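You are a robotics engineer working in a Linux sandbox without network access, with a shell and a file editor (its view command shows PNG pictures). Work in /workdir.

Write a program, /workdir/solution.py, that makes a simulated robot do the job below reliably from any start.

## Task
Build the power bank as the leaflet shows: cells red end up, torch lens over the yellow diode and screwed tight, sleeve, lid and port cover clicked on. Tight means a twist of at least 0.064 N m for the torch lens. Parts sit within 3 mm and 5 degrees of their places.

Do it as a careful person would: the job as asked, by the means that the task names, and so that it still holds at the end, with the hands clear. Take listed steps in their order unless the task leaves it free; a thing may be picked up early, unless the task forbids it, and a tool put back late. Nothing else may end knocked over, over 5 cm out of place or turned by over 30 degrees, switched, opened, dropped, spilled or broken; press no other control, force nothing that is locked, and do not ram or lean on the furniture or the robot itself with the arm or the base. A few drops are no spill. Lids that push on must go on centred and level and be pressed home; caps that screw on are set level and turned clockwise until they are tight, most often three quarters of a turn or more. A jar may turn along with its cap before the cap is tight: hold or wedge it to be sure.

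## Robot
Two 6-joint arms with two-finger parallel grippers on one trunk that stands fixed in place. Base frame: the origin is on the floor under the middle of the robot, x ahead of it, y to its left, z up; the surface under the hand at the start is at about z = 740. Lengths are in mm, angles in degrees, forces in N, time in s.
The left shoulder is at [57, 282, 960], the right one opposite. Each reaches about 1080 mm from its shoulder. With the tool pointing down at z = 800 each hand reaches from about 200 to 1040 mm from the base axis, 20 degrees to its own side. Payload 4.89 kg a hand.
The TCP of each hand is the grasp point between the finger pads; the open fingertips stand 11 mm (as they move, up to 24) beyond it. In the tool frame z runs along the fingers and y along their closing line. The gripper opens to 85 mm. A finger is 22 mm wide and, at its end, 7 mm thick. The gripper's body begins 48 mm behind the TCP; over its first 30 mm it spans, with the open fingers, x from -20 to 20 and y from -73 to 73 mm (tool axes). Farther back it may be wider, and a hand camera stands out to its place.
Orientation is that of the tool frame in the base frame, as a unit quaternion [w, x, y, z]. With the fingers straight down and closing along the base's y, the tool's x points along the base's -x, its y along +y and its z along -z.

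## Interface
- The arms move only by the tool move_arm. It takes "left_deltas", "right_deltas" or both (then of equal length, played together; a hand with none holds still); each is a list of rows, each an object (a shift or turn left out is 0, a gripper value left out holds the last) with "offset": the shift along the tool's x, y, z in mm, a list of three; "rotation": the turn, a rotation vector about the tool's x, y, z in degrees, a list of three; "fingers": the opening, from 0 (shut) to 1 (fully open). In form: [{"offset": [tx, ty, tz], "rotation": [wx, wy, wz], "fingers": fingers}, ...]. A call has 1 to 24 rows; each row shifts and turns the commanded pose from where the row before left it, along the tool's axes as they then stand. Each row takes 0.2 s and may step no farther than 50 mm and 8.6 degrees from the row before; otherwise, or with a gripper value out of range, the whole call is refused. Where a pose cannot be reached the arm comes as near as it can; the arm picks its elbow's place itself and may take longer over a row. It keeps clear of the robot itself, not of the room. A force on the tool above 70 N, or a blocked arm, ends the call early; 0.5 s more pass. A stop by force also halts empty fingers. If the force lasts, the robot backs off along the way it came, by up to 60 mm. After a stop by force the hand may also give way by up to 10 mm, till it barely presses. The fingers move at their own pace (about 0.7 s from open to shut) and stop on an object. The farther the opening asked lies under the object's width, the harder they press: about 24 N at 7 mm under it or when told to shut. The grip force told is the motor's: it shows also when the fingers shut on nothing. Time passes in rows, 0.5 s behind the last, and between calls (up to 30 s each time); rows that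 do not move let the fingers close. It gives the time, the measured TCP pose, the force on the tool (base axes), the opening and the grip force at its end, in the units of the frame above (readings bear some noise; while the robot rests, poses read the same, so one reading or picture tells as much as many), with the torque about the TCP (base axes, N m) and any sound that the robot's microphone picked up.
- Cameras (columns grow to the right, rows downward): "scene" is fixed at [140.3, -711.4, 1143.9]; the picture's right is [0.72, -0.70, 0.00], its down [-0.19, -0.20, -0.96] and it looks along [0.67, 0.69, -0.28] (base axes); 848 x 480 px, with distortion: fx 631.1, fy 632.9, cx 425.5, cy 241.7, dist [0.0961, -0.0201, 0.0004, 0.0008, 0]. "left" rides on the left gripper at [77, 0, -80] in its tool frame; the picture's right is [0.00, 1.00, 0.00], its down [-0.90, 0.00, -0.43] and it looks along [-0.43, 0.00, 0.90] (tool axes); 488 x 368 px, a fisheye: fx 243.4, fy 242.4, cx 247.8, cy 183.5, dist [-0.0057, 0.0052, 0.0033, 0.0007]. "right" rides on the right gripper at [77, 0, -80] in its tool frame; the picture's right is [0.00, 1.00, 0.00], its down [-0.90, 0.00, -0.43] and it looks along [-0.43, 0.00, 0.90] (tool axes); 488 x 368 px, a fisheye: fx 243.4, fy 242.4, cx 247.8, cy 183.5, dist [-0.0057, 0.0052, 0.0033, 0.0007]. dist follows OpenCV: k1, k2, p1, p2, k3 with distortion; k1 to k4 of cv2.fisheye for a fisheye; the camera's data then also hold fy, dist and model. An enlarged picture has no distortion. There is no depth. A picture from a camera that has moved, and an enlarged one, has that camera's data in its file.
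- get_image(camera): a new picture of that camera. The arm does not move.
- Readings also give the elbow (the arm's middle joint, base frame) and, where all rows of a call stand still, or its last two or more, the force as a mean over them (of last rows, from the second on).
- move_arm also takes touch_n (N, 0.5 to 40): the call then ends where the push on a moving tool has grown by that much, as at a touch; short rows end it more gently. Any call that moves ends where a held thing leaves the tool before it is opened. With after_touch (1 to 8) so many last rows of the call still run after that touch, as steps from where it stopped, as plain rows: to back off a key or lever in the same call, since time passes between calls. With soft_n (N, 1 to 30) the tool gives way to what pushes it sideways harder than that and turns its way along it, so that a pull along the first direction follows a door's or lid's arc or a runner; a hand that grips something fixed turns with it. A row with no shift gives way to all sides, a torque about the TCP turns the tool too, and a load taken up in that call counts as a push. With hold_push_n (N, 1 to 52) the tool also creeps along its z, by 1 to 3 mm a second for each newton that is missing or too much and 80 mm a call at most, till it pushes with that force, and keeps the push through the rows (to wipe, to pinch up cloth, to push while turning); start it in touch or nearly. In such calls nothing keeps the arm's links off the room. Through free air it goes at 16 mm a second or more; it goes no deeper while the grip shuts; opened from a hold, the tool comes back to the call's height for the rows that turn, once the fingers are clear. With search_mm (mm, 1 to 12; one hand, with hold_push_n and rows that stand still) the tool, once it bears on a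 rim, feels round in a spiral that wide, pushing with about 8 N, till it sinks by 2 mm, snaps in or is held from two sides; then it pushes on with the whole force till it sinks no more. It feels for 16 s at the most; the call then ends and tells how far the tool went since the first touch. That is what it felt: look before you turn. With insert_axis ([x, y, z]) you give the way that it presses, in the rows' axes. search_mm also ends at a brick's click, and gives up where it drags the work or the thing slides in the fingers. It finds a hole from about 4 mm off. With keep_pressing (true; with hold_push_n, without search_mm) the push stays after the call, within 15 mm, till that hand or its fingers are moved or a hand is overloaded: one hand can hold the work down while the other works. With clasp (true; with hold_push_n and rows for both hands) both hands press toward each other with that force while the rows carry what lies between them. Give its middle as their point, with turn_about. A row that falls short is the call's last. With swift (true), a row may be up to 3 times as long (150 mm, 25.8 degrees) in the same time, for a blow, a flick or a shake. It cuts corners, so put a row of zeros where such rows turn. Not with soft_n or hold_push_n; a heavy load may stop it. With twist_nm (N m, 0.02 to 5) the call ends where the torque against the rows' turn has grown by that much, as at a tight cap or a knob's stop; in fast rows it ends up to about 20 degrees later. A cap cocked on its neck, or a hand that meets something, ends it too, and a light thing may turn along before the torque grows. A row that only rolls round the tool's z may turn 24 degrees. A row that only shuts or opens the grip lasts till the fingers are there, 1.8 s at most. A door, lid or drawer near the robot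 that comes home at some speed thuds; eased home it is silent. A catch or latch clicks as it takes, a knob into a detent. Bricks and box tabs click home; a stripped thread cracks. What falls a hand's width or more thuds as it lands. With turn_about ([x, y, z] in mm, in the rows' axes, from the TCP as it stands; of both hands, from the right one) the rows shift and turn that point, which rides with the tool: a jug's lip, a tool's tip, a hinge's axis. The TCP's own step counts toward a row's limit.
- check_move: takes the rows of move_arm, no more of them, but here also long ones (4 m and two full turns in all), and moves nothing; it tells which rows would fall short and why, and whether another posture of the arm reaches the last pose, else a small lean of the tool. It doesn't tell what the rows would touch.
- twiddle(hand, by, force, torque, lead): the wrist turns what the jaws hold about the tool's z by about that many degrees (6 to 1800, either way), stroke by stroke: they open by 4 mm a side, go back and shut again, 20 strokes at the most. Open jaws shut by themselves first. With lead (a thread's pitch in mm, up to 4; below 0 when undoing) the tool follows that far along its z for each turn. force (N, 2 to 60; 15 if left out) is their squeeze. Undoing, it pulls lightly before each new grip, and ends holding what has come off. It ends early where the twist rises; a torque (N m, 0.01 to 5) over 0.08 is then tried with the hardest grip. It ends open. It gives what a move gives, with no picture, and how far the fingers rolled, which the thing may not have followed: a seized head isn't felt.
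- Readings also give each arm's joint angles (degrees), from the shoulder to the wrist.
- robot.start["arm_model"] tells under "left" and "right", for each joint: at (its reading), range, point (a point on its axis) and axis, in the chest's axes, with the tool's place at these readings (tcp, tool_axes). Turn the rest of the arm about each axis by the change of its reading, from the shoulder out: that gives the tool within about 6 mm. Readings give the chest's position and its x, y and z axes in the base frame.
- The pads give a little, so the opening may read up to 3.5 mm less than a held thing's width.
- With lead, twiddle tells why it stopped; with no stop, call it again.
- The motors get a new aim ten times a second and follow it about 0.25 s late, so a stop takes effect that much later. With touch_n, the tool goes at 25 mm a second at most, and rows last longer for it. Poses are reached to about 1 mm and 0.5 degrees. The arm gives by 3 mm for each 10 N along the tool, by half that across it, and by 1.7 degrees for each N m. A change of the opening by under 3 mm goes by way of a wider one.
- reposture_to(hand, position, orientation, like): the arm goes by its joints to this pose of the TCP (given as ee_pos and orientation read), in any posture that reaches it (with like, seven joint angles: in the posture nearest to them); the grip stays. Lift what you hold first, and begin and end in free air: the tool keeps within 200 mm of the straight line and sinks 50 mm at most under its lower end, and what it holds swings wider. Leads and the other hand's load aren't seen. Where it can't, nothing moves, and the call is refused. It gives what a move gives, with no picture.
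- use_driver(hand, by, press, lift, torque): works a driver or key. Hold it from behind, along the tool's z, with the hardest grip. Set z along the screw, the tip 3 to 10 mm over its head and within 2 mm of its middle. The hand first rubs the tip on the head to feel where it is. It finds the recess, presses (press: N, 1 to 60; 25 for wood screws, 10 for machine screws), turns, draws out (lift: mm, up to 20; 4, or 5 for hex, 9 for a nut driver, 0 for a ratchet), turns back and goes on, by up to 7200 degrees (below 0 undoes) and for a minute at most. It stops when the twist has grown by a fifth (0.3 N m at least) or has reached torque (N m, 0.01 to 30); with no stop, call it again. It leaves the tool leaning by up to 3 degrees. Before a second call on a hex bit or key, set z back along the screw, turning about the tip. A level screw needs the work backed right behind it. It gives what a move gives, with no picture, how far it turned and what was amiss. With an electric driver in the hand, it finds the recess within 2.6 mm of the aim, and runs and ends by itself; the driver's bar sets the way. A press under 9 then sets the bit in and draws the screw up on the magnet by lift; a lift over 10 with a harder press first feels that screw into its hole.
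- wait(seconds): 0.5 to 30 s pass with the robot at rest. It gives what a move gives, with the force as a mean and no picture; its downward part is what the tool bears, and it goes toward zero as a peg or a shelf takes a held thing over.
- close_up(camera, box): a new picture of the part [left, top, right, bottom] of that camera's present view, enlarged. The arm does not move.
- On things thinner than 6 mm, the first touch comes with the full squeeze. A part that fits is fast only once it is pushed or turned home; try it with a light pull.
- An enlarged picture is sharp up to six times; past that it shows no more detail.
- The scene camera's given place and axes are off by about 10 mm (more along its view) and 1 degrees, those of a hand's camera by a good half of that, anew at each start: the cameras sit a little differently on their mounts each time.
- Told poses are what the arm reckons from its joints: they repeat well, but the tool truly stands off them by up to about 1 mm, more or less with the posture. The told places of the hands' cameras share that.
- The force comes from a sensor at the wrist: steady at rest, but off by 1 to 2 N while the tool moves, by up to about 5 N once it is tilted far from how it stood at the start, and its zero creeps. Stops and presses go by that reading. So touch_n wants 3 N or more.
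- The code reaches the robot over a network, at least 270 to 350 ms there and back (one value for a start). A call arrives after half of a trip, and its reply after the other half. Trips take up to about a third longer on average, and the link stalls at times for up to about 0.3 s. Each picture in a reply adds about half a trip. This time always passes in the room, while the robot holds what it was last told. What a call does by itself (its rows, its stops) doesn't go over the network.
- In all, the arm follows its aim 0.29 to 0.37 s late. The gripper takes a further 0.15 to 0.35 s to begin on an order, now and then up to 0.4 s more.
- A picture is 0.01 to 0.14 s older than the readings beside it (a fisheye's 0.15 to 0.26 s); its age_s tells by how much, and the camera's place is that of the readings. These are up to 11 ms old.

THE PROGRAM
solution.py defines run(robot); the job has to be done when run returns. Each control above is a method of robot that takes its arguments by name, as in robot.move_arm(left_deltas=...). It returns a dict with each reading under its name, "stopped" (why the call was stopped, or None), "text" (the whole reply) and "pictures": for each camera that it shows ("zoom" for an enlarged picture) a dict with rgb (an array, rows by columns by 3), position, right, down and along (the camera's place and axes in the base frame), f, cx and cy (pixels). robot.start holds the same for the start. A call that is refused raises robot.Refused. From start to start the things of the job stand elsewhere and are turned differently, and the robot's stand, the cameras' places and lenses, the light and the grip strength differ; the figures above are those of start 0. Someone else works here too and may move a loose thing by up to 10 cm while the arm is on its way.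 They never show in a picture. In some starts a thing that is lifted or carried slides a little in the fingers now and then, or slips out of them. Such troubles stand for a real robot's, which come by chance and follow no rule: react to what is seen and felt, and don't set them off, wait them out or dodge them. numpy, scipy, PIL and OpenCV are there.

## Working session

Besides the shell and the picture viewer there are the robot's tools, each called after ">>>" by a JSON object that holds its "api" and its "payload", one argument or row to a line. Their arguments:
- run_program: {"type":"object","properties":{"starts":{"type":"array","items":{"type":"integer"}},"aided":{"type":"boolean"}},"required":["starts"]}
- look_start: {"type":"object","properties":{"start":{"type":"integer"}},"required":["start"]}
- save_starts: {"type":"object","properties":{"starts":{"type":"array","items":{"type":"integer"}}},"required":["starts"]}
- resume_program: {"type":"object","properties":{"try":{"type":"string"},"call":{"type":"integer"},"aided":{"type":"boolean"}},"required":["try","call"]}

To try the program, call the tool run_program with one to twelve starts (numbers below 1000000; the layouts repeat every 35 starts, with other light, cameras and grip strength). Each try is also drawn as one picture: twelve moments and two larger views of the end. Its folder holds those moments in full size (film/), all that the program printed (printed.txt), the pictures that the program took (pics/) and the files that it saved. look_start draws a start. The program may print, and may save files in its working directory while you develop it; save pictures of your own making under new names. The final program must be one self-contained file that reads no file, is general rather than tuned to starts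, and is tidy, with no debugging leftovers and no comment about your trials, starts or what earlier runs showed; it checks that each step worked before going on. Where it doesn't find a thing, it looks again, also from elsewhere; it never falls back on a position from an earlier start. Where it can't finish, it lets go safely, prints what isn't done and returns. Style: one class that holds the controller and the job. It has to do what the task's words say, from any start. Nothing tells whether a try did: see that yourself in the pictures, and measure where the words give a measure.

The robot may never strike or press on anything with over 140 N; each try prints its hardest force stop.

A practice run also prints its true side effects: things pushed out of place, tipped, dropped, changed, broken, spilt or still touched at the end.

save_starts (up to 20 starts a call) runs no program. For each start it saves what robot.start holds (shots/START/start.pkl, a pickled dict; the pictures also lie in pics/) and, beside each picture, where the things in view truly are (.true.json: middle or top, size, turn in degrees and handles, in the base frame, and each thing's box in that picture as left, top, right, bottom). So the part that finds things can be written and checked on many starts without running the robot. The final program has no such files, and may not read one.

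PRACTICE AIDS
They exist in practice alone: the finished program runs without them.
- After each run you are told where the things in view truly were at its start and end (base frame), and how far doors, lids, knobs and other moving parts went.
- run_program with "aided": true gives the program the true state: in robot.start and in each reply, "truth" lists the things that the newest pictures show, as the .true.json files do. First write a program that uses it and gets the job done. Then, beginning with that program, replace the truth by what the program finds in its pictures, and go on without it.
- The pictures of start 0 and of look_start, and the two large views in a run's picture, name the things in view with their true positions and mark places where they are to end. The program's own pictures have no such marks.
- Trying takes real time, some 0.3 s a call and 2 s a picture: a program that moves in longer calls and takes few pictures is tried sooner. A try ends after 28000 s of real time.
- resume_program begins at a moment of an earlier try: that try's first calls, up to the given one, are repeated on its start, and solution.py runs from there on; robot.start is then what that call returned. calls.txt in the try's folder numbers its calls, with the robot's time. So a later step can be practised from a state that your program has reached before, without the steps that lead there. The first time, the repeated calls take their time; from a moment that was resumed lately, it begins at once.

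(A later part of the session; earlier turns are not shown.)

>>> {"api": "run_program", "payload": {
  "starts": [100,101,102,103,104,105,106,107,108,110,111,112],
  "aided": true
}}

```text
start 100: the program ran to its end; ended at 1422 s after 450 calls; force stops 0; side effects: none; picture: runs/058_start100/film.png
truly, at the start (base frame, mm): minus plate middle [760.0, -150.0, 757.0], turned -90.0 degrees; deep cell holder middle [651.0, -70.0, 759.0], turned -146.0 degrees; battery cell middle [745.0, 305.0, 780.0], turned -90.0 degrees; battery cell middle [745.0, 263.0, 780.0], turned -43.0 degrees; battery cell middle [745.0, 221.0, 780.0], turned 4.0 degrees; battery cell middle [745.0, 179.0, 780.0], turned 51.0 degrees; battery cell middle [745.0, 137.0, 780.0], turned 98.0 degrees; battery cell middle [805.0, 305.0, 780.0], turned 145.0 degrees; battery cell middle [805.0, 263.0, 780.0], turned -168.0 degrees; battery cell middle [805.0, 221.0, 780.0], turned -121.0 degrees; battery cell middle [805.0, 179.0, 780.0], turned -74.0 degrees; battery cell middle [805.0, 137.0, 780.0], turned -27.0 degrees; shallow cell holder middle [842.0, -150.0, 758.0], turned -90.0 degrees; plus plate middle [842.0, -290.0, 757.0], turned -90.0 degrees; circuit board middle [925.0, -150.0, 760.0], turned -90.0 degrees; case sleeve middle [915.0, 290.0, 785.0], turned -90.0 degrees
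truly, at the end (base frame, mm): minus plate middle [865.0, 5.0, 753.0], turned -91.0 degrees; deep cell holder middle [865.0, 6.0, 769.0], turned -90.0 degrees; battery cell middle [854.0, -16.0, 786.0], turned -88.0 degrees; battery cell middle [855.0, 27.0, 786.0], turned -10.0 degrees; battery cell middle [854.0, -37.0, 786.0], turned 87.0 degrees; battery cell middle [876.0, -15.0, 786.0], turned 101.0 degrees; battery cell middle [876.0, 27.0, 786.0], turned 133.0 degrees; battery cell middle [854.0, 6.0, 786.0], turned 140.0 degrees; battery cell middle [855.0, 49.0, 786.0], turned -171.0 degrees; battery cell middle [876.0, -37.0, 786.0], turned -116.0 degrees; battery cell middle [876.0, 6.0, 786.0], turned -40.0 degrees; battery cell middle [876.0, 49.0, 786.0], turned -19.0 degrees; shallow cell holder middle [842.0, -150.0, 758.0], turned -90.0 degrees; plus plate middle [842.0, -290.0, 757.0], turned -90.0 degrees; circuit board middle [925.0, -150.0, 760.0], turned -90.0 degrees; case sleeve middle [915.0, 290.0, 785.0], turned -90.0 degrees
Trying again: the minus plate left the fingers.
(test drop cell 2 )
Trying again: the cell left the fingers.
(test drop cell 10 )
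Trying again: the cell left the fingers.
(test drop cell 0 )
Trying again: the cell left the fingers.
Trying again: the cell needs another grasp.
(test drop cell 11 )
Trying again: the cell left the fingers.
(test drop cell 15 )
Trying again: the cell left the fingers.
(test drop cell 0 )
Trying again: the cell left the fingers.
(test drop cell 17 )
Trying again: the cell left the fingers.
(test drop cell 20 )
Trying again: the cell left the fingers.
(test drop cell 23 )
Trying again: the cell left the fingers.
Stopped: TEST END. Not done: shallow holder, plus plate, circuit board, sleeve, lid, torch lens, port cover.
calls 450 pics 168 real s 2345 cpu 417

start 101: the program ran to its end; ended at 1430 s after 466 calls; force stops 0; side effects: none; picture: runs/058_start101/film.png
truly, at the start (base frame, mm): minus plate middle [810.0, -250.0, 757.0], turned -90.0 degrees; deep cell holder middle [783.0, -117.0, 763.0], turned 64.0 degrees; battery cell middle [795.0, 205.0, 780.0], turned -90.0 degrees; battery cell middle [795.0, 163.0, 780.0], turned -43.0 degrees; battery cell middle [795.0, 121.0, 780.0], turned 4.0 degrees; battery cell middle [795.0, 79.0, 780.0], turned 51.0 degrees; battery cell middle [795.0, 37.0, 780.0], turned 98.0 degrees; battery cell middle [855.0, 205.0, 780.0], turned 145.0 degrees; battery cell middle [855.0, 163.0, 780.0], turned -168.0 degrees; battery cell middle [855.0, 121.0, 780.0], turned -121.0 degrees; battery cell middle [855.0, 79.0, 780.0], turned -74.0 degrees; battery cell middle [855.0, 37.0, 780.0], turned -27.0 degrees; shallow cell holder middle [753.0, -365.0, 758.0], turned 150.0 degrees; plus plate middle [892.0, -390.0, 757.0], turned -90.0 degrees; circuit board middle [975.0, -250.0, 760.0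], turned -90.0 degrees; case sleeve middle [965.0, 190.0, 785.0], turned -90.0 degrees
truly, at the end (base frame, mm): minus plate middle [916.0, -95.0, 753.0], turned -90.0 degrees; deep cell holder middle [915.0, -95.0, 769.0], turned 90.0 degrees; battery cell middle [905.0, -116.0, 786.0], turned -112.0 degrees; battery cell middle [905.0, -73.0, 786.0], turned -75.0 degrees; battery cell middle [904.0, -52.0, 786.0], turned 0.0 degrees; battery cell middle [926.0, -117.0, 786.0], turned 45.0 degrees; battery cell middle [926.0, -73.0, 786.0], turned 78.0 degrees; battery cell middle [905.0, -94.0, 786.0], turned 133.0 degrees; battery cell middle [904.0, -138.0, 786.0], turned 49.0 degrees; battery cell middle [926.0, -138.0, 786.0], turned -178.0 degrees; battery cell middle [926.0, -95.0, 786.0], turned -102.0 degrees; battery cell middle [926.0, -52.0, 786.0], turned -45.0 degrees; shallow cell holder middle [753.0, -365.0, 758.0], turned 150.0 degrees; plus plate middle [892.0, -390.0, 757.0], turned -90.0 degrees; circuit board middle [975.0, -250.0, 760.0], turned -90.0 degrees; case sleeve middle [965.0, 190.0, 785.0], turned -90.0 degrees
(test drop cell 1 )
Trying again: the cell left the fingers.
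(test drop cell 19 )
Trying again: the cell left the fingers.
Trying again: the cell needs another grasp.
(test drop cell 6 )
Trying again: the cell left the fingers.
(test drop cell 9 )
Trying again: the cell left the fingers.
(test drop cell 2 )
Trying again: the cell left the fingers.
Trying again: the cell left the fingers.
(test drop cell 20 )
Trying again: the cell left the fingers.
(test drop cell 3 )
Trying again: the cell left the fingers.
(test drop cell 6 )
Trying again: the cell left the fingers.
(test drop cell 6 )
Trying again: the cell left the fingers.
Stopped: TEST END. Not done: shallow holder, plus plate, circuit board, sleeve, lid, torch lens, port cover.
calls 466 pics 177 real s 2276 cpu 390

start 102: the program ran to its end; ended at 1306 s after 414 calls; force stops 0; side effects: none; picture: runs/058_start102/film.png
truly, at the start (base frame, mm): minus plate middle [760.0, -200.0, 757.0], turned -90.0 degrees; deep cell holder middle [724.0, -330.0, 763.0], turned 13.0 degrees; battery cell middle [745.0, 255.0, 780.0], turned -90.0 degrees; battery cell middle [745.0, 213.0, 780.0], turned -43.0 degrees; battery cell middle [745.0, 171.0, 780.0], turned 4.0 degrees; battery cell middle [745.0, 129.0, 780.0], turned 51.0 degrees; battery cell middle [745.0, 87.0, 780.0], turned 98.0 degrees; battery cell middle [805.0, 255.0, 780.0], turned 145.0 degrees; battery cell middle [805.0, 213.0, 780.0], turned -168.0 degrees; battery cell middle [805.0, 171.0, 780.0], turned -121.0 degrees; battery cell middle [805.0, 129.0, 780.0], turned -74.0 degrees; battery cell middle [837.0, 67.0, 780.0], turned -89.0 degrees; shallow cell holder middle [672.0, -58.0, 754.0], turned 106.0 degrees; plus plate middle [842.0, -340.0, 757.0], turned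 -90.0 degrees; circuit board middle [925.0, -200.0, 760.0], turned -90.0 degrees; case sleeve middle [915.0, 240.0, 785.0], turned -90.0 degrees
truly, at the end (base frame, mm): minus plate middle [865.0, -43.0, 753.0], turned -90.0 degrees; deep cell holder middle [864.0, -45.0, 769.0], turned 90.0 degrees; battery cell middle [854.0, -67.0, 786.0], turned -93.0 degrees; battery cell middle [854.0, -88.0, 786.0], turned 19.0 degrees; battery cell middle [853.0, -2.0, 786.0], turned -20.0 degrees; battery cell middle [875.0, -67.0, 786.0], turned 33.0 degrees; battery cell middle [875.0, -24.0, 786.0], turned 92.0 degrees; battery cell middle [854.0, -45.0, 786.0], turned 134.0 degrees; battery cell middle [854.0, -24.0, 786.0], turned -153.0 degrees; battery cell middle [875.0, -88.0, 786.0], turned -158.0 degrees; battery cell middle [875.0, -45.0, 786.0], turned -114.0 degrees; battery cell middle [876.0, -2.0, 786.0], turned -102.0 degrees; shallow cell holder middle [672.0, -58.0, 754.0], turned 106.0 degrees; plus plate middle [842.0, -340.0, 757.0], turned -90.0 degrees; circuit board middle [925.0, -200.0, 760.0], turned -90.0 degrees; case sleeve middle [915.0, 240.0, 785.0], turned -90.0 degrees
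(test drop cell 3 )
Trying again: the cell left the fingers.
(test drop cell 1 )
Trying again: the cell left the fingers.
(test drop cell 5 )
Trying again: the cell left the fingers.
(test drop cell 19 )
Trying again: the cell left the fingers.
(test drop cell 1 )
Trying again: the cell left the fingers.
Stopped: TEST END. Not done: shallow holder, plus plate, circuit board, sleeve, lid, torch lens, port cover.
calls 414 pics 156 real s 2159 cpu 401

start 103: the program ran to its end; ended at 1944 s after 626 calls; force stops 0; side effects: none; picture: runs/058_start103/film.png
truly, at the start (base frame, mm): minus plate middle [760.0, -250.0, 757.0], turned -90.0 degrees; deep cell holder middle [665.0, -141.0, 755.0], turned 73.0 degrees; battery cell middle [745.0, 205.0, 780.0], turned -90.0 degrees; battery cell middle [745.0, 163.0, 780.0], turned -43.0 degrees; battery cell middle [745.0, 121.0, 780.0], turned 4.0 degrees; battery cell middle [745.0, 79.0, 780.0], turned 51.0 degrees; battery cell middle [745.0, 37.0, 780.0], turned 98.0 degrees; battery cell middle [805.0, 205.0, 780.0], turned 145.0 degrees; battery cell middle [805.0, 163.0, 780.0], turned -168.0 degrees; battery cell middle [805.0, 121.0, 780.0], turned -121.0 degrees; battery cell middle [805.0, 79.0, 780.0], turned -74.0 degrees; battery cell middle [805.0, 37.0, 780.0], turned -27.0 degrees; shallow cell holder middle [616.0, -345.0, 750.0], turned 81.0 degrees; plus plate middle [842.0, -390.0, 757.0], turned -90.0 degrees; circuit board middle [925.0, -250.0, 760.0], turned -90.0 degrees; case sleeve middle [915.0, 190.0, 785.0], turned -90.0 degrees
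truly, at the end (base frame, mm): minus plate middle [866.0, -95.0, 753.0], turned -91.0 degrees; deep cell holder middle [866.0, -96.0, 769.0], turned 90.0 degrees; battery cell middle [855.0, -53.0, 786.0], turned -109.0 degrees; battery cell middle [876.0, -139.0, 786.0], turned -71.0 degrees; battery cell middle [876.0, -117.0, 786.0], turned -20.0 degrees; battery cell middle [876.0, -74.0, 786.0], turned 27.0 degrees; battery cell middle [855.0, -74.0, 786.0], turned 86.0 degrees; battery cell middle [855.0, -139.0, 786.0], turned 47.0 degrees; battery cell middle [855.0, -118.0, 786.0], turned 131.0 degrees; battery cell middle [876.0, -96.0, 786.0], turned -155.0 degrees; battery cell middle [877.0, -53.0, 786.0], turned -98.0 degrees; battery cell middle [855.0, -96.0, 786.0], turned 174.0 degrees; shallow cell holder middle [616.0, -345.0, 750.0], turned 81.0 degrees; plus plate middle [842.0, -390.0, 757.0], turned -90.0 degrees; circuit board middle [925.0, -250.0, 760.0], turned -90.0 degrees; case sleeve middle [915.0, 190.0, 785.0], turned -90.0 degrees
Trying again: the cell left the fingers.
(test drop cell 10 )
Trying again: the cell left the fingers.
(test drop cell 3 )
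Trying again: the cell left the fingers.
(test drop cell 13 )
Trying again: the cell left the fingers.
(test drop cell 9 )
Trying again: the cell left the fingers.
(test drop cell 19 )
Trying again: the cell left the fingers.
(test drop cell 5 )
Trying again: the cell left the fingers.
(test drop cell 4 )
Trying again: the cell left the fingers.
(test drop cell 20 )
Trying again: the cell left the fingers.
(test drop cell 21 )
Trying again: the cell left the fingers.
Trying again: the cell left the fingers.
Stopped: TEST END. Not done: shallow holder, plus plate, circuit board, sleeve, lid, torch lens, port cover.
calls 626 pics 220 real s 2777 cpu 494

start 104: the program ran to its end; ended at 2131 s after 675 calls; force stops 0; side effects: none; picture: runs/058_start104/film.png
truly, at the start (base frame, mm): minus plate middle [760.0, -200.0, 757.0], turned -90.0 degrees; deep cell holder middle [675.0, -370.0, 760.0], turned 19.0 degrees; battery cell middle [745.0, 255.0, 780.0], turned -90.0 degrees; battery cell middle [745.0, 213.0, 780.0], turned -43.0 degrees; battery cell middle [745.0, 171.0, 780.0], turned 4.0 degrees; battery cell middle [745.0, 129.0, 780.0], turned 51.0 degrees; battery cell middle [745.0, 87.0, 780.0], turned 98.0 degrees; battery cell middle [805.0, 255.0, 780.0], turned 145.0 degrees; battery cell middle [805.0, 213.0, 780.0], turned -168.0 degrees; battery cell middle [805.0, 171.0, 780.0], turned -121.0 degrees; battery cell middle [805.0, 129.0, 780.0], turned -74.0 degrees; battery cell middle [805.0, 87.0, 780.0], turned -27.0 degrees; shallow cell holder middle [647.0, -204.0, 750.0], turned -95.0 degrees; plus plate middle [842.0, -340.0, 757.0], turned -90.0 degrees; circuit board middle [925.0, -200.0, 760.0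], turned -90.0 degrees; case sleeve middle [915.0, 240.0, 785.0], turned -90.0 degrees
truly, at the end (base frame, mm): minus plate middle [865.0, -45.0, 753.0], turned -91.0 degrees; deep cell holder middle [865.0, -46.0, 769.0], turned 90.0 degrees; battery cell middle [854.0, -24.0, 786.0], turned -105.0 degrees; battery cell middle [854.0, -3.0, 786.0], turned -25.0 degrees; battery cell middle [854.0, -67.0, 786.0], turned -43.0 degrees; battery cell middle [875.0, -46.0, 786.0], turned 47.0 degrees; battery cell middle [875.0, -3.0, 786.0], turned 89.0 degrees; battery cell middle [885.0, 139.0, 757.0], turned -3.0 degrees; battery cell middle [875.0, -89.0, 786.0], turned 142.0 degrees; battery cell middle [854.0, -46.0, 786.0], turned -143.0 degrees; battery cell middle [875.0, -25.0, 786.0], turned -99.0 degrees; battery cell middle [875.0, -68.0, 786.0], turned -42.0 degrees; shallow cell holder middle [647.0, -204.0, 750.0], turned -95.0 degrees; plus plate middle [842.0, -340.0, 757.0], turned -90.0 degrees; circuit board middle [925.0, -200.0, 760.0], turned -90.0 degrees; case sleeve middle [915.0, 240.0, 785.0], turned -90.0 degrees
(test drop cell 12 )
Trying again: the cell left the fingers.
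(test drop cell 3 )
Trying again: the cell left the fingers.
(test drop cell 17 )
Trying again: the cell left the fingers.
(test drop cell 13 )
Trying again: the cell left the fingers.
(test drop cell 17 )
Trying again: the cell left the fingers.
Trying again: the cell was not where it had been seen.
(test drop cell 17 )
Trying again: the cell left the fingers.
Trying again: the cell needs another grasp.
(test drop cell 7 )
Trying again: the cell left the fingers.
Stopped: the cell was not found. Not done: cell, shallow holder, plus plate, circuit board, sleeve, lid, torch lens, port cover.
calls 675 pics 265 real s 2971 cpu 629

start 105: the program ran to its end; ended at 1168 s after 377 calls; force stops 0; side effects: none; picture: runs/058_start105/film.png
truly, at the start (base frame, mm): minus plate middle [760.0, -200.0, 757.0], turned -90.0 degrees; deep cell holder middle [755.0, -356.0, 763.0], turned -87.0 degrees; battery cell middle [745.0, 255.0, 780.0], turned -90.0 degrees; battery cell middle [745.0, 213.0, 780.0], turned -43.0 degrees; battery cell middle [745.0, 171.0, 780.0], turned 4.0 degrees; battery cell middle [745.0, 129.0, 780.0], turned 51.0 degrees; battery cell middle [745.0, 87.0, 780.0], turned 98.0 degrees; battery cell middle [805.0, 255.0, 780.0], turned 145.0 degrees; battery cell middle [805.0, 213.0, 780.0], turned -168.0 degrees; battery cell middle [805.0, 171.0, 780.0], turned -121.0 degrees; battery cell middle [805.0, 129.0, 780.0], turned -74.0 degrees; battery cell middle [805.0, 87.0, 780.0], turned -27.0 degrees; shallow cell holder middle [634.0, -77.0, 750.0], turned 63.0 degrees; plus plate middle [842.0, -340.0, 757.0], turned -90.0 degrees; circuit board middle [925.0, -200.0, 760.0], turned -90.0 degrees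; case sleeve middle [915.0, 240.0, 785.0], turned -90.0 degrees
truly, at the end (base frame, mm): minus plate middle [865.0, -45.0, 753.0], turned -90.0 degrees; deep cell holder middle [865.0, -45.0, 769.0], turned -90.0 degrees; battery cell middle [854.0, -87.0, 786.0], turned -105.0 degrees; battery cell middle [855.0, -44.0, 786.0], turned -94.0 degrees; battery cell middle [855.0, -1.0, 786.0], turned -1.0 degrees; battery cell middle [876.0, -66.0, 786.0], turned 25.0 degrees; battery cell middle [876.0, -23.0, 786.0], turned 91.0 degrees; battery cell middle [854.0, -66.0, 786.0], turned 136.0 degrees; battery cell middle [855.0, -23.0, 786.0], turned 174.0 degrees; battery cell middle [876.0, -87.0, 786.0], turned -150.0 degrees; battery cell middle [876.0, -44.0, 786.0], turned -113.0 degrees; battery cell middle [876.0, -1.0, 786.0], turned -53.0 degrees; shallow cell holder middle [634.0, -77.0, 750.0], turned 63.0 degrees; plus plate middle [842.0, -340.0, 757.0], turned -90.0 degrees; circuit board middle [925.0, -200.0, 760.0], turned -90.0 degrees; case sleeve middle [915.0, 240.0, 785.0], turned -90.0 degrees
Trying again: the minus plate left the fingers.
(test drop cell 2 )
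Trying again: the cell left the fingers.
(test drop cell 9 )
Trying again: the cell left the fingers.
(test drop cell 11 )
Trying again: the cell left the fingers.
(test drop cell 12 )
Trying again: the cell left the fingers.
(test drop cell 7 )
Trying again: the cell left the fingers.
(test drop cell 16 )
Trying again: the cell left the fingers.
(test drop cell 7 )
Trying again: the cell left the fingers.
(test drop cell 1 )
Trying again: the cell left the fingers.
Stopped: TEST END. Not done: shallow holder, plus plate, circuit board, sleeve, lid, torch lens, port cover.
calls 377 pics 128 real s 1895 cpu 295

start 106: the program ran to its end; ended at 1685 s after 510 calls; force stops 0; side effects: pb cell9 on the floor; picture: runs/058_start106/film.png
truly, at the start (base frame, mm): minus plate middle [760.0, -200.0, 757.0], turned -90.0 degrees; deep cell holder middle [760.0, -340.0, 763.0], turned -90.0 degrees; battery cell middle [745.0, 255.0, 780.0], turned -90.0 degrees; battery cell middle [745.0, 213.0, 780.0], turned -43.0 degrees; battery cell middle [745.0, 171.0, 780.0], turned 4.0 degrees; battery cell middle [745.0, 129.0, 780.0], turned 51.0 degrees; battery cell middle [745.0, 87.0, 780.0], turned 98.0 degrees; battery cell middle [805.0, 255.0, 780.0], turned 145.0 degrees; battery cell middle [805.0, 213.0, 780.0], turned -168.0 degrees; battery cell middle [805.0, 171.0, 780.0], turned -121.0 degrees; battery cell middle [805.0, 129.0, 780.0], turned -74.0 degrees; battery cell middle [805.0, 87.0, 780.0], turned -27.0 degrees; shallow cell holder middle [652.0, 51.0, 754.0], turned -174.0 degrees; plus plate middle [842.0, -340.0, 757.0], turned -90.0 degrees; circuit board middle [925.0, -200.0, 760.0], turned -90.0 degrees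; case sleeve middle [915.0, 240.0, 785.0], turned -90.0 degrees
truly, at the end (base frame, mm): minus plate middle [865.0, -44.0, 753.0], turned -89.0 degrees; deep cell holder middle [865.0, -45.0, 769.0], turned -90.0 degrees; battery cell middle [854.0, -67.0, 786.0], turned -105.0 degrees; battery cell middle [854.0, -24.0, 786.0], turned -23.0 degrees; battery cell middle [876.0, -88.0, 786.0], turned -20.0 degrees; battery cell middle [875.0, -45.0, 786.0], turned 31.0 degrees; battery cell middle [875.0, -2.0, 786.0], turned 89.0 degrees; battery cell middle [853.0, -45.0, 786.0], turned 131.0 degrees; battery cell middle [854.0, -2.0, 786.0], turned -153.0 degrees; battery cell middle [875.0, -66.0, 786.0], turned -156.0 degrees; battery cell middle [875.0, -24.0, 786.0], turned -97.0 degrees; shallow cell holder middle [652.0, 51.0, 754.0], turned -174.0 degrees; plus plate middle [842.0, -340.0, 757.0], turned -90.0 degrees; circuit board middle [925.0, -200.0, 760.0], turned -90.0 degrees; case sleeve middle [915.0, 240.0, 785.0], turned -90.0 degrees; top lid middle [917.0, 101.0, 758.0], turned -89.0 degrees
Trying again: the deep holder could not be reached.
(test drop cell 4 )
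Trying again: the cell left the fingers.
(test drop cell 3 )
Trying again: the cell left the fingers.
(test drop cell 13 )
Trying again: the cell left the fingers.
(test drop cell 15 )
Trying again: the cell left the fingers.
(test drop cell 14 )
Trying again: the cell left the fingers.
Stopped: the cell was not found. Not done: cell, shallow holder, plus plate, circuit board, sleeve, lid, torch lens, port cover.
calls 510 pics 202 real s 2809 cpu 592

start 107: the program ran to its end; ended at 1829 s after 619 calls; force stops 0; side effects: none; picture: runs/058_start107/film.png
truly, at the start (base frame, mm): minus plate middle [760.0, -300.0, 757.0], turned -90.0 degrees; deep cell holder middle [735.0, -431.0, 763.0], turned 86.0 degrees; battery cell middle [756.0, 202.0, 780.0], turned 3.0 degrees; battery cell middle [745.0, 113.0, 780.0], turned -43.0 degrees; battery cell middle [745.0, 71.0, 780.0], turned 4.0 degrees; battery cell middle [745.0, 29.0, 780.0], turned 51.0 degrees; battery cell middle [745.0, -13.0, 780.0], turned 98.0 degrees; battery cell middle [805.0, 155.0, 780.0], turned 145.0 degrees; battery cell middle [805.0, 113.0, 780.0], turned -168.0 degrees; battery cell middle [805.0, 71.0, 780.0], turned -121.0 degrees; battery cell middle [805.0, 29.0, 780.0], turned -74.0 degrees; battery cell middle [849.0, -38.0, 780.0], turned 87.0 degrees; shallow cell holder middle [728.0, -164.0, 758.0], turned 160.0 degrees; plus plate middle [842.0, -440.0, 757.0], turned -90.0 degrees; circuit board middle [925.0, -300.0, 760.0], turned -90.0 degrees; case sleeve middle [915.0, 140.0, 785.0], turned -90.0 degrees
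truly, at the end (base frame, mm): minus plate middle [865.0, -143.0, 753.0], turned -90.0 degrees; deep cell holder middle [866.0, -145.0, 769.0], turned 90.0 degrees; battery cell middle [855.0, -188.0, 786.0], turned -23.0 degrees; battery cell middle [855.0, -123.0, 786.0], turned -67.0 degrees; battery cell middle [877.0, -166.0, 786.0], turned -17.0 degrees; battery cell middle [876.0, -124.0, 786.0], turned 30.0 degrees; battery cell middle [877.0, -101.0, 786.0], turned 77.0 degrees; battery cell middle [855.0, -145.0, 786.0], turned 133.0 degrees; battery cell middle [876.0, -188.0, 786.0], turned 164.0 degrees; battery cell middle [877.0, -145.0, 786.0], turned -156.0 degrees; battery cell middle [856.0, -166.0, 786.0], turned 158.0 degrees; battery cell middle [855.0, -102.0, 786.0], turned 89.0 degrees; shallow cell holder middle [728.0, -164.0, 758.0], turned 160.0 degrees; plus plate middle [842.0, -440.0, 757.0], turned -90.0 degrees; circuit board middle [925.0, -300.0, 760.0], turned -90.0 degrees; case sleeve middle [915.0, 140.0, 785.0], turned -90.0 degrees
(test drop cell 2 )
Trying again: the cell left the fingers.
(test drop cell 3 )
Trying again: the cell left the fingers.
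(test drop cell 4 )
Trying again: the cell left the fingers.
(test drop cell 3 )
Trying again: the cell left the fingers.
(test drop cell 7 )
Trying again: the cell left the fingers.
(test drop cell 4 )
Trying again: the cell left the fingers.
Stopped: TEST END. Not done: shallow holder, plus plate, circuit board, sleeve, lid, torch lens, port cover.
calls 619 pics 246 real s 2743 cpu 491

start 108: the program ran to its end; ended at 755 s after 273 calls; force stops 0; side effects: none; picture: runs/058_start108/film.png
truly, at the start (base frame, mm): minus plate middle [760.0, -150.0, 757.0], turned -90.0 degrees; deep cell holder middle [732.0, -280.0, 763.0], turned 108.0 degrees; battery cell middle [745.0, 305.0, 780.0], turned -90.0 degrees; battery cell middle [745.0, 263.0, 780.0], turned -43.0 degrees; battery cell middle [745.0, 221.0, 780.0], turned 4.0 degrees; battery cell middle [745.0, 179.0, 780.0], turned 51.0 degrees; battery cell middle [745.0, 137.0, 780.0], turned 98.0 degrees; battery cell middle [805.0, 305.0, 780.0], turned 145.0 degrees; battery cell middle [805.0, 263.0, 780.0], turned -168.0 degrees; battery cell middle [805.0, 221.0, 780.0], turned -121.0 degrees; battery cell middle [805.0, 179.0, 780.0], turned -74.0 degrees; battery cell middle [805.0, 137.0, 780.0], turned -27.0 degrees; shallow cell holder middle [647.0, -116.0, 750.0], turned 101.0 degrees; plus plate middle [842.0, -290.0, 757.0], turned -90.0 degrees; circuit board middle [925.0, -150.0, 760.0], turned -90.0 degrees; case sleeve middle [915.0, 290.0, 785.0], turned -90.0 degrees
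truly, at the end (base frame, mm): minus plate middle [865.0, 5.0, 753.0], turned -90.0 degrees; deep cell holder middle [865.0, 5.0, 769.0], turned 90.0 degrees; battery cell middle [855.0, -17.0, 786.0], turned -104.0 degrees; battery cell middle [855.0, 5.0, 786.0], turned -94.0 degrees; battery cell middle [854.0, 48.0, 786.0], turned 25.0 degrees; battery cell middle [876.0, -17.0, 786.0], turned 77.0 degrees; battery cell middle [876.0, 26.0, 786.0], turned 120.0 degrees; battery cell middle [854.0, -38.0, 786.0], turned 127.0 degrees; battery cell middle [854.0, 27.0, 786.0], turned -160.0 degrees; battery cell middle [876.0, -38.0, 786.0], turned -110.0 degrees; battery cell middle [876.0, 5.0, 786.0], turned -67.0 degrees; battery cell middle [876.0, 48.0, 786.0], turned -19.0 degrees; shallow cell holder middle [647.0, -116.0, 750.0], turned 101.0 degrees; plus plate middle [842.0, -290.0, 757.0], turned -90.0 degrees; circuit board middle [925.0, -150.0, 760.0], turned -90.0 degrees; case sleeve middle [915.0, 290.0, 785.0], turned -90.0 degrees
(test drop cell 4 )
Trying again: the cell left the fingers.
(test drop cell 0 )
Trying again: the cell left the fingers.
(test drop cell 5 )
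Trying again: the cell left the fingers.
Stopped: TEST END. Not done: shallow holder, plus plate, circuit board, sleeve, lid, torch lens, port cover.
calls 273 pics 90 real s 1112 cpu 133

start 110: the program ran to its end; ended at 1452 s after 475 calls; force stops 0; side effects: none; picture: runs/058_start110/film.png
truly, at the start (base frame, mm): minus plate middle [760.0, -200.0, 757.0], turned -90.0 degrees; deep cell holder middle [682.0, -25.0, 760.0], turned 102.0 degrees; battery cell middle [745.0, 255.0, 780.0], turned -90.0 degrees; battery cell middle [745.0, 213.0, 780.0], turned -43.0 degrees; battery cell middle [745.0, 171.0, 780.0], turned 4.0 degrees; battery cell middle [745.0, 129.0, 780.0], turned 51.0 degrees; battery cell middle [745.0, 87.0, 780.0], turned 98.0 degrees; battery cell middle [805.0, 255.0, 780.0], turned 145.0 degrees; battery cell middle [805.0, 213.0, 780.0], turned -168.0 degrees; battery cell middle [805.0, 171.0, 780.0], turned -121.0 degrees; battery cell middle [805.0, 129.0, 780.0], turned -74.0 degrees; battery cell middle [805.0, 87.0, 780.0], turned -27.0 degrees; shallow cell holder middle [842.0, -200.0, 758.0], turned -90.0 degrees; plus plate middle [842.0, -340.0, 757.0], turned -90.0 degrees; circuit board middle [925.0, -200.0, 760.0], turned -90.0 degrees; case sleeve middle [915.0, 240.0, 785.0], turned -90.0 degrees
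truly, at the end (base frame, mm): minus plate middle [866.0, -44.0, 753.0], turned 90.0 degrees; deep cell holder middle [864.0, -45.0, 769.0], turned 90.0 degrees; battery cell middle [853.0, -87.0, 786.0], turned -120.0 degrees; battery cell middle [853.0, -45.0, 786.0], turned -25.0 degrees; battery cell middle [854.0, -2.0, 786.0], turned -19.0 degrees; battery cell middle [875.0, -66.0, 786.0], turned 31.0 degrees; battery cell middle [876.0, -23.0, 786.0], turned 89.0 degrees; battery cell middle [853.0, -66.0, 786.0], turned 116.0 degrees; battery cell middle [854.0, -23.0, 786.0], turned -153.0 degrees; battery cell middle [875.0, -88.0, 786.0], turned -158.0 degrees; battery cell middle [875.0, -45.0, 786.0], turned -114.0 degrees; battery cell middle [875.0, -2.0, 786.0], turned -49.0 degrees; shallow cell holder middle [864.0, -45.0, 819.0], turned -90.0 degrees; plus plate middle [865.0, -44.0, 822.0], turned -91.0 degrees; circuit board middle [864.0, -45.0, 826.0], turned -90.0 degrees; case sleeve middle [865.0, -45.0, 795.0], turned -90.0 degrees
the minus plate (test) overturned
minus plate now [ 607.7  -215.44  742.  ] yaw -120.0 tilt 180.0
the plus plate (test) overturned
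plus plate now [565.46 -90.44 742.  ] yaw -89.9 tilt 180.0
The power bank is built.
calls 475 pics 126 real s 2374 cpu 275

start 111: the program ran to its end; ended at 1954 s after 570 calls; force stops 0; side effects: none; picture: runs/058_start111/film.png
truly, at the start (base frame, mm): minus plate middle [760.0, -200.0, 757.0], turned -90.0 degrees; deep cell holder middle [631.0, -112.0, 755.0], turned 52.0 degrees; battery cell middle [745.0, 255.0, 780.0], turned -90.0 degrees; battery cell middle [745.0, 213.0, 780.0], turned -43.0 degrees; battery cell middle [745.0, 171.0, 780.0], turned 4.0 degrees; battery cell middle [745.0, 129.0, 780.0], turned 51.0 degrees; battery cell middle [745.0, 87.0, 780.0], turned 98.0 degrees; battery cell middle [805.0, 255.0, 780.0], turned 145.0 degrees; battery cell middle [1076.0, 232.0, 772.0], turned -148.0 degrees; battery cell middle [805.0, 171.0, 780.0], turned -121.0 degrees; battery cell middle [805.0, 129.0, 780.0], turned -74.0 degrees; battery cell middle [805.0, 87.0, 780.0], turned -27.0 degrees; shallow cell holder middle [645.0, 12.0, 750.0], turned 28.0 degrees; plus plate middle [842.0, -340.0, 757.0], turned -90.0 degrees; circuit board middle [925.0, -200.0, 760.0], turned -90.0 degrees; case sleeve middle [915.0, 240.0, 785.0], turned -90.0 degrees
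truly, at the end (base frame, mm): minus plate middle [865.0, -45.0, 753.0], turned -90.0 degrees; deep cell holder middle [865.0, -45.0, 769.0], turned 89.0 degrees; battery cell middle [854.0, -45.0, 786.0], turned -117.0 degrees; battery cell middle [853.0, -67.0, 786.0], turned 1.0 degrees; battery cell middle [854.0, -2.0, 786.0], turned -22.0 degrees; battery cell middle [875.0, -67.0, 786.0], turned 31.0 degrees; battery cell middle [875.0, -24.0, 786.0], turned 89.0 degrees; battery cell middle [854.0, -24.0, 786.0], turned 130.0 degrees; battery cell middle [853.0, -89.0, 786.0], turned -170.0 degrees; battery cell middle [875.0, -88.0, 786.0], turned -127.0 degrees; battery cell middle [875.0, -45.0, 786.0], turned -111.0 degrees; battery cell middle [876.0, -2.0, 786.0], turned -47.0 degrees; shallow cell holder middle [865.0, -45.0, 819.0], turned 89.0 degrees; plus plate middle [865.0, -46.0, 822.0], turned -90.0 degrees; circuit board middle [865.0, -46.0, 826.0], turned -90.0 degrees; case sleeve middle [865.0, -45.0, 795.0], turned 89.0 degrees
the minus plate (test) overturned
minus plate now [ 605.5  -346.65  742.  ] yaw -119.8 tilt 180.0
the circuit board (test) overturned
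circuit board now [522.07 106.11 747.86] yaw -29.3 tilt 178.3
Trying again: the minus plate was not seen in the fingers.
Trying again: the cell was not seen in the fingers.
Trying again: the sleeve was not where it had been seen.
Trying again: the sleeve left the fingers.
Trying again: the left arm was stopped on its way.
The power bank is built.
calls 570 pics 169 real s 2905 cpu 462

start 112: the program ran to its end; ended at 1413 s after 438 calls; force stops 0; side effects: none; picture: runs/058_start112/film.png
truly, at the start (base frame, mm): minus plate middle [760.0, -100.0, 757.0], turned -90.0 degrees; deep cell holder middle [698.0, -246.0, 762.0], turned -109.0 degrees; battery cell middle [750.0, 383.0, 780.0], turned -8.0 degrees; battery cell middle [745.0, 313.0, 780.0], turned -43.0 degrees; battery cell middle [745.0, 271.0, 780.0], turned 4.0 degrees; battery cell middle [745.0, 229.0, 780.0], turned 51.0 degrees; battery cell middle [745.0, 187.0, 780.0], turned 98.0 degrees; battery cell middle [805.0, 355.0, 780.0], turned 145.0 degrees; battery cell middle [805.0, 313.0, 780.0], turned -168.0 degrees; battery cell middle [805.0, 271.0, 780.0], turned -121.0 degrees; battery cell middle [805.0, 229.0, 780.0], turned -74.0 degrees; battery cell middle [805.0, 187.0, 780.0], turned -27.0 degrees; shallow cell holder middle [842.0, -100.0, 758.0], turned -90.0 degrees; plus plate middle [842.0, -240.0, 757.0], turned -90.0 degrees; circuit board middle [925.0, -100.0, 760.0], turned -90.0 degrees; case sleeve middle [915.0, 340.0, 785.0], turned -90.0 degrees
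truly, at the end (base frame, mm): minus plate middle [865.0, 56.0, 753.0], turned -91.0 degrees; deep cell holder middle [865.0, 55.0, 769.0], turned -91.0 degrees; battery cell middle [854.0, 12.0, 786.0], turned -38.0 degrees; battery cell middle [854.0, 55.0, 786.0], turned -56.0 degrees; battery cell middle [854.0, 98.0, 786.0], turned 38.0 degrees; battery cell middle [875.0, 33.0, 786.0], turned 91.0 degrees; battery cell middle [876.0, 76.0, 786.0], turned 136.0 degrees; battery cell middle [854.0, 33.0, 786.0], turned 131.0 degrees; battery cell middle [854.0, 76.0, 786.0], turned 131.0 degrees; battery cell middle [875.0, 12.0, 786.0], turned 174.0 degrees; battery cell middle [875.0, 55.0, 786.0], turned -54.0 degrees; battery cell middle [876.0, 98.0, 786.0], turned 11.0 degrees; shallow cell holder middle [865.0, 55.0, 819.0], turned -91.0 degrees; plus plate middle [865.0, 55.0, 822.0], turned -91.0 degrees; circuit board middle [865.0, 55.0, 826.0], turned -90.0 degrees; case sleeve middle [865.0, 55.0, 795.0], turned -91.0 degrees
the plus plate (test) overturned
plus plate now [ 630.17 -119.35  742.  ] yaw -90.3 tilt 180.0
the circuit board (test) overturned
circuit board now [606.63  91.05 744.5 ] yaw -52.6 tilt 180.0
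Trying again: the plus plate was not caught.
The power bank is built.
calls 438 pics 120 real s 2207 cpu 246
```

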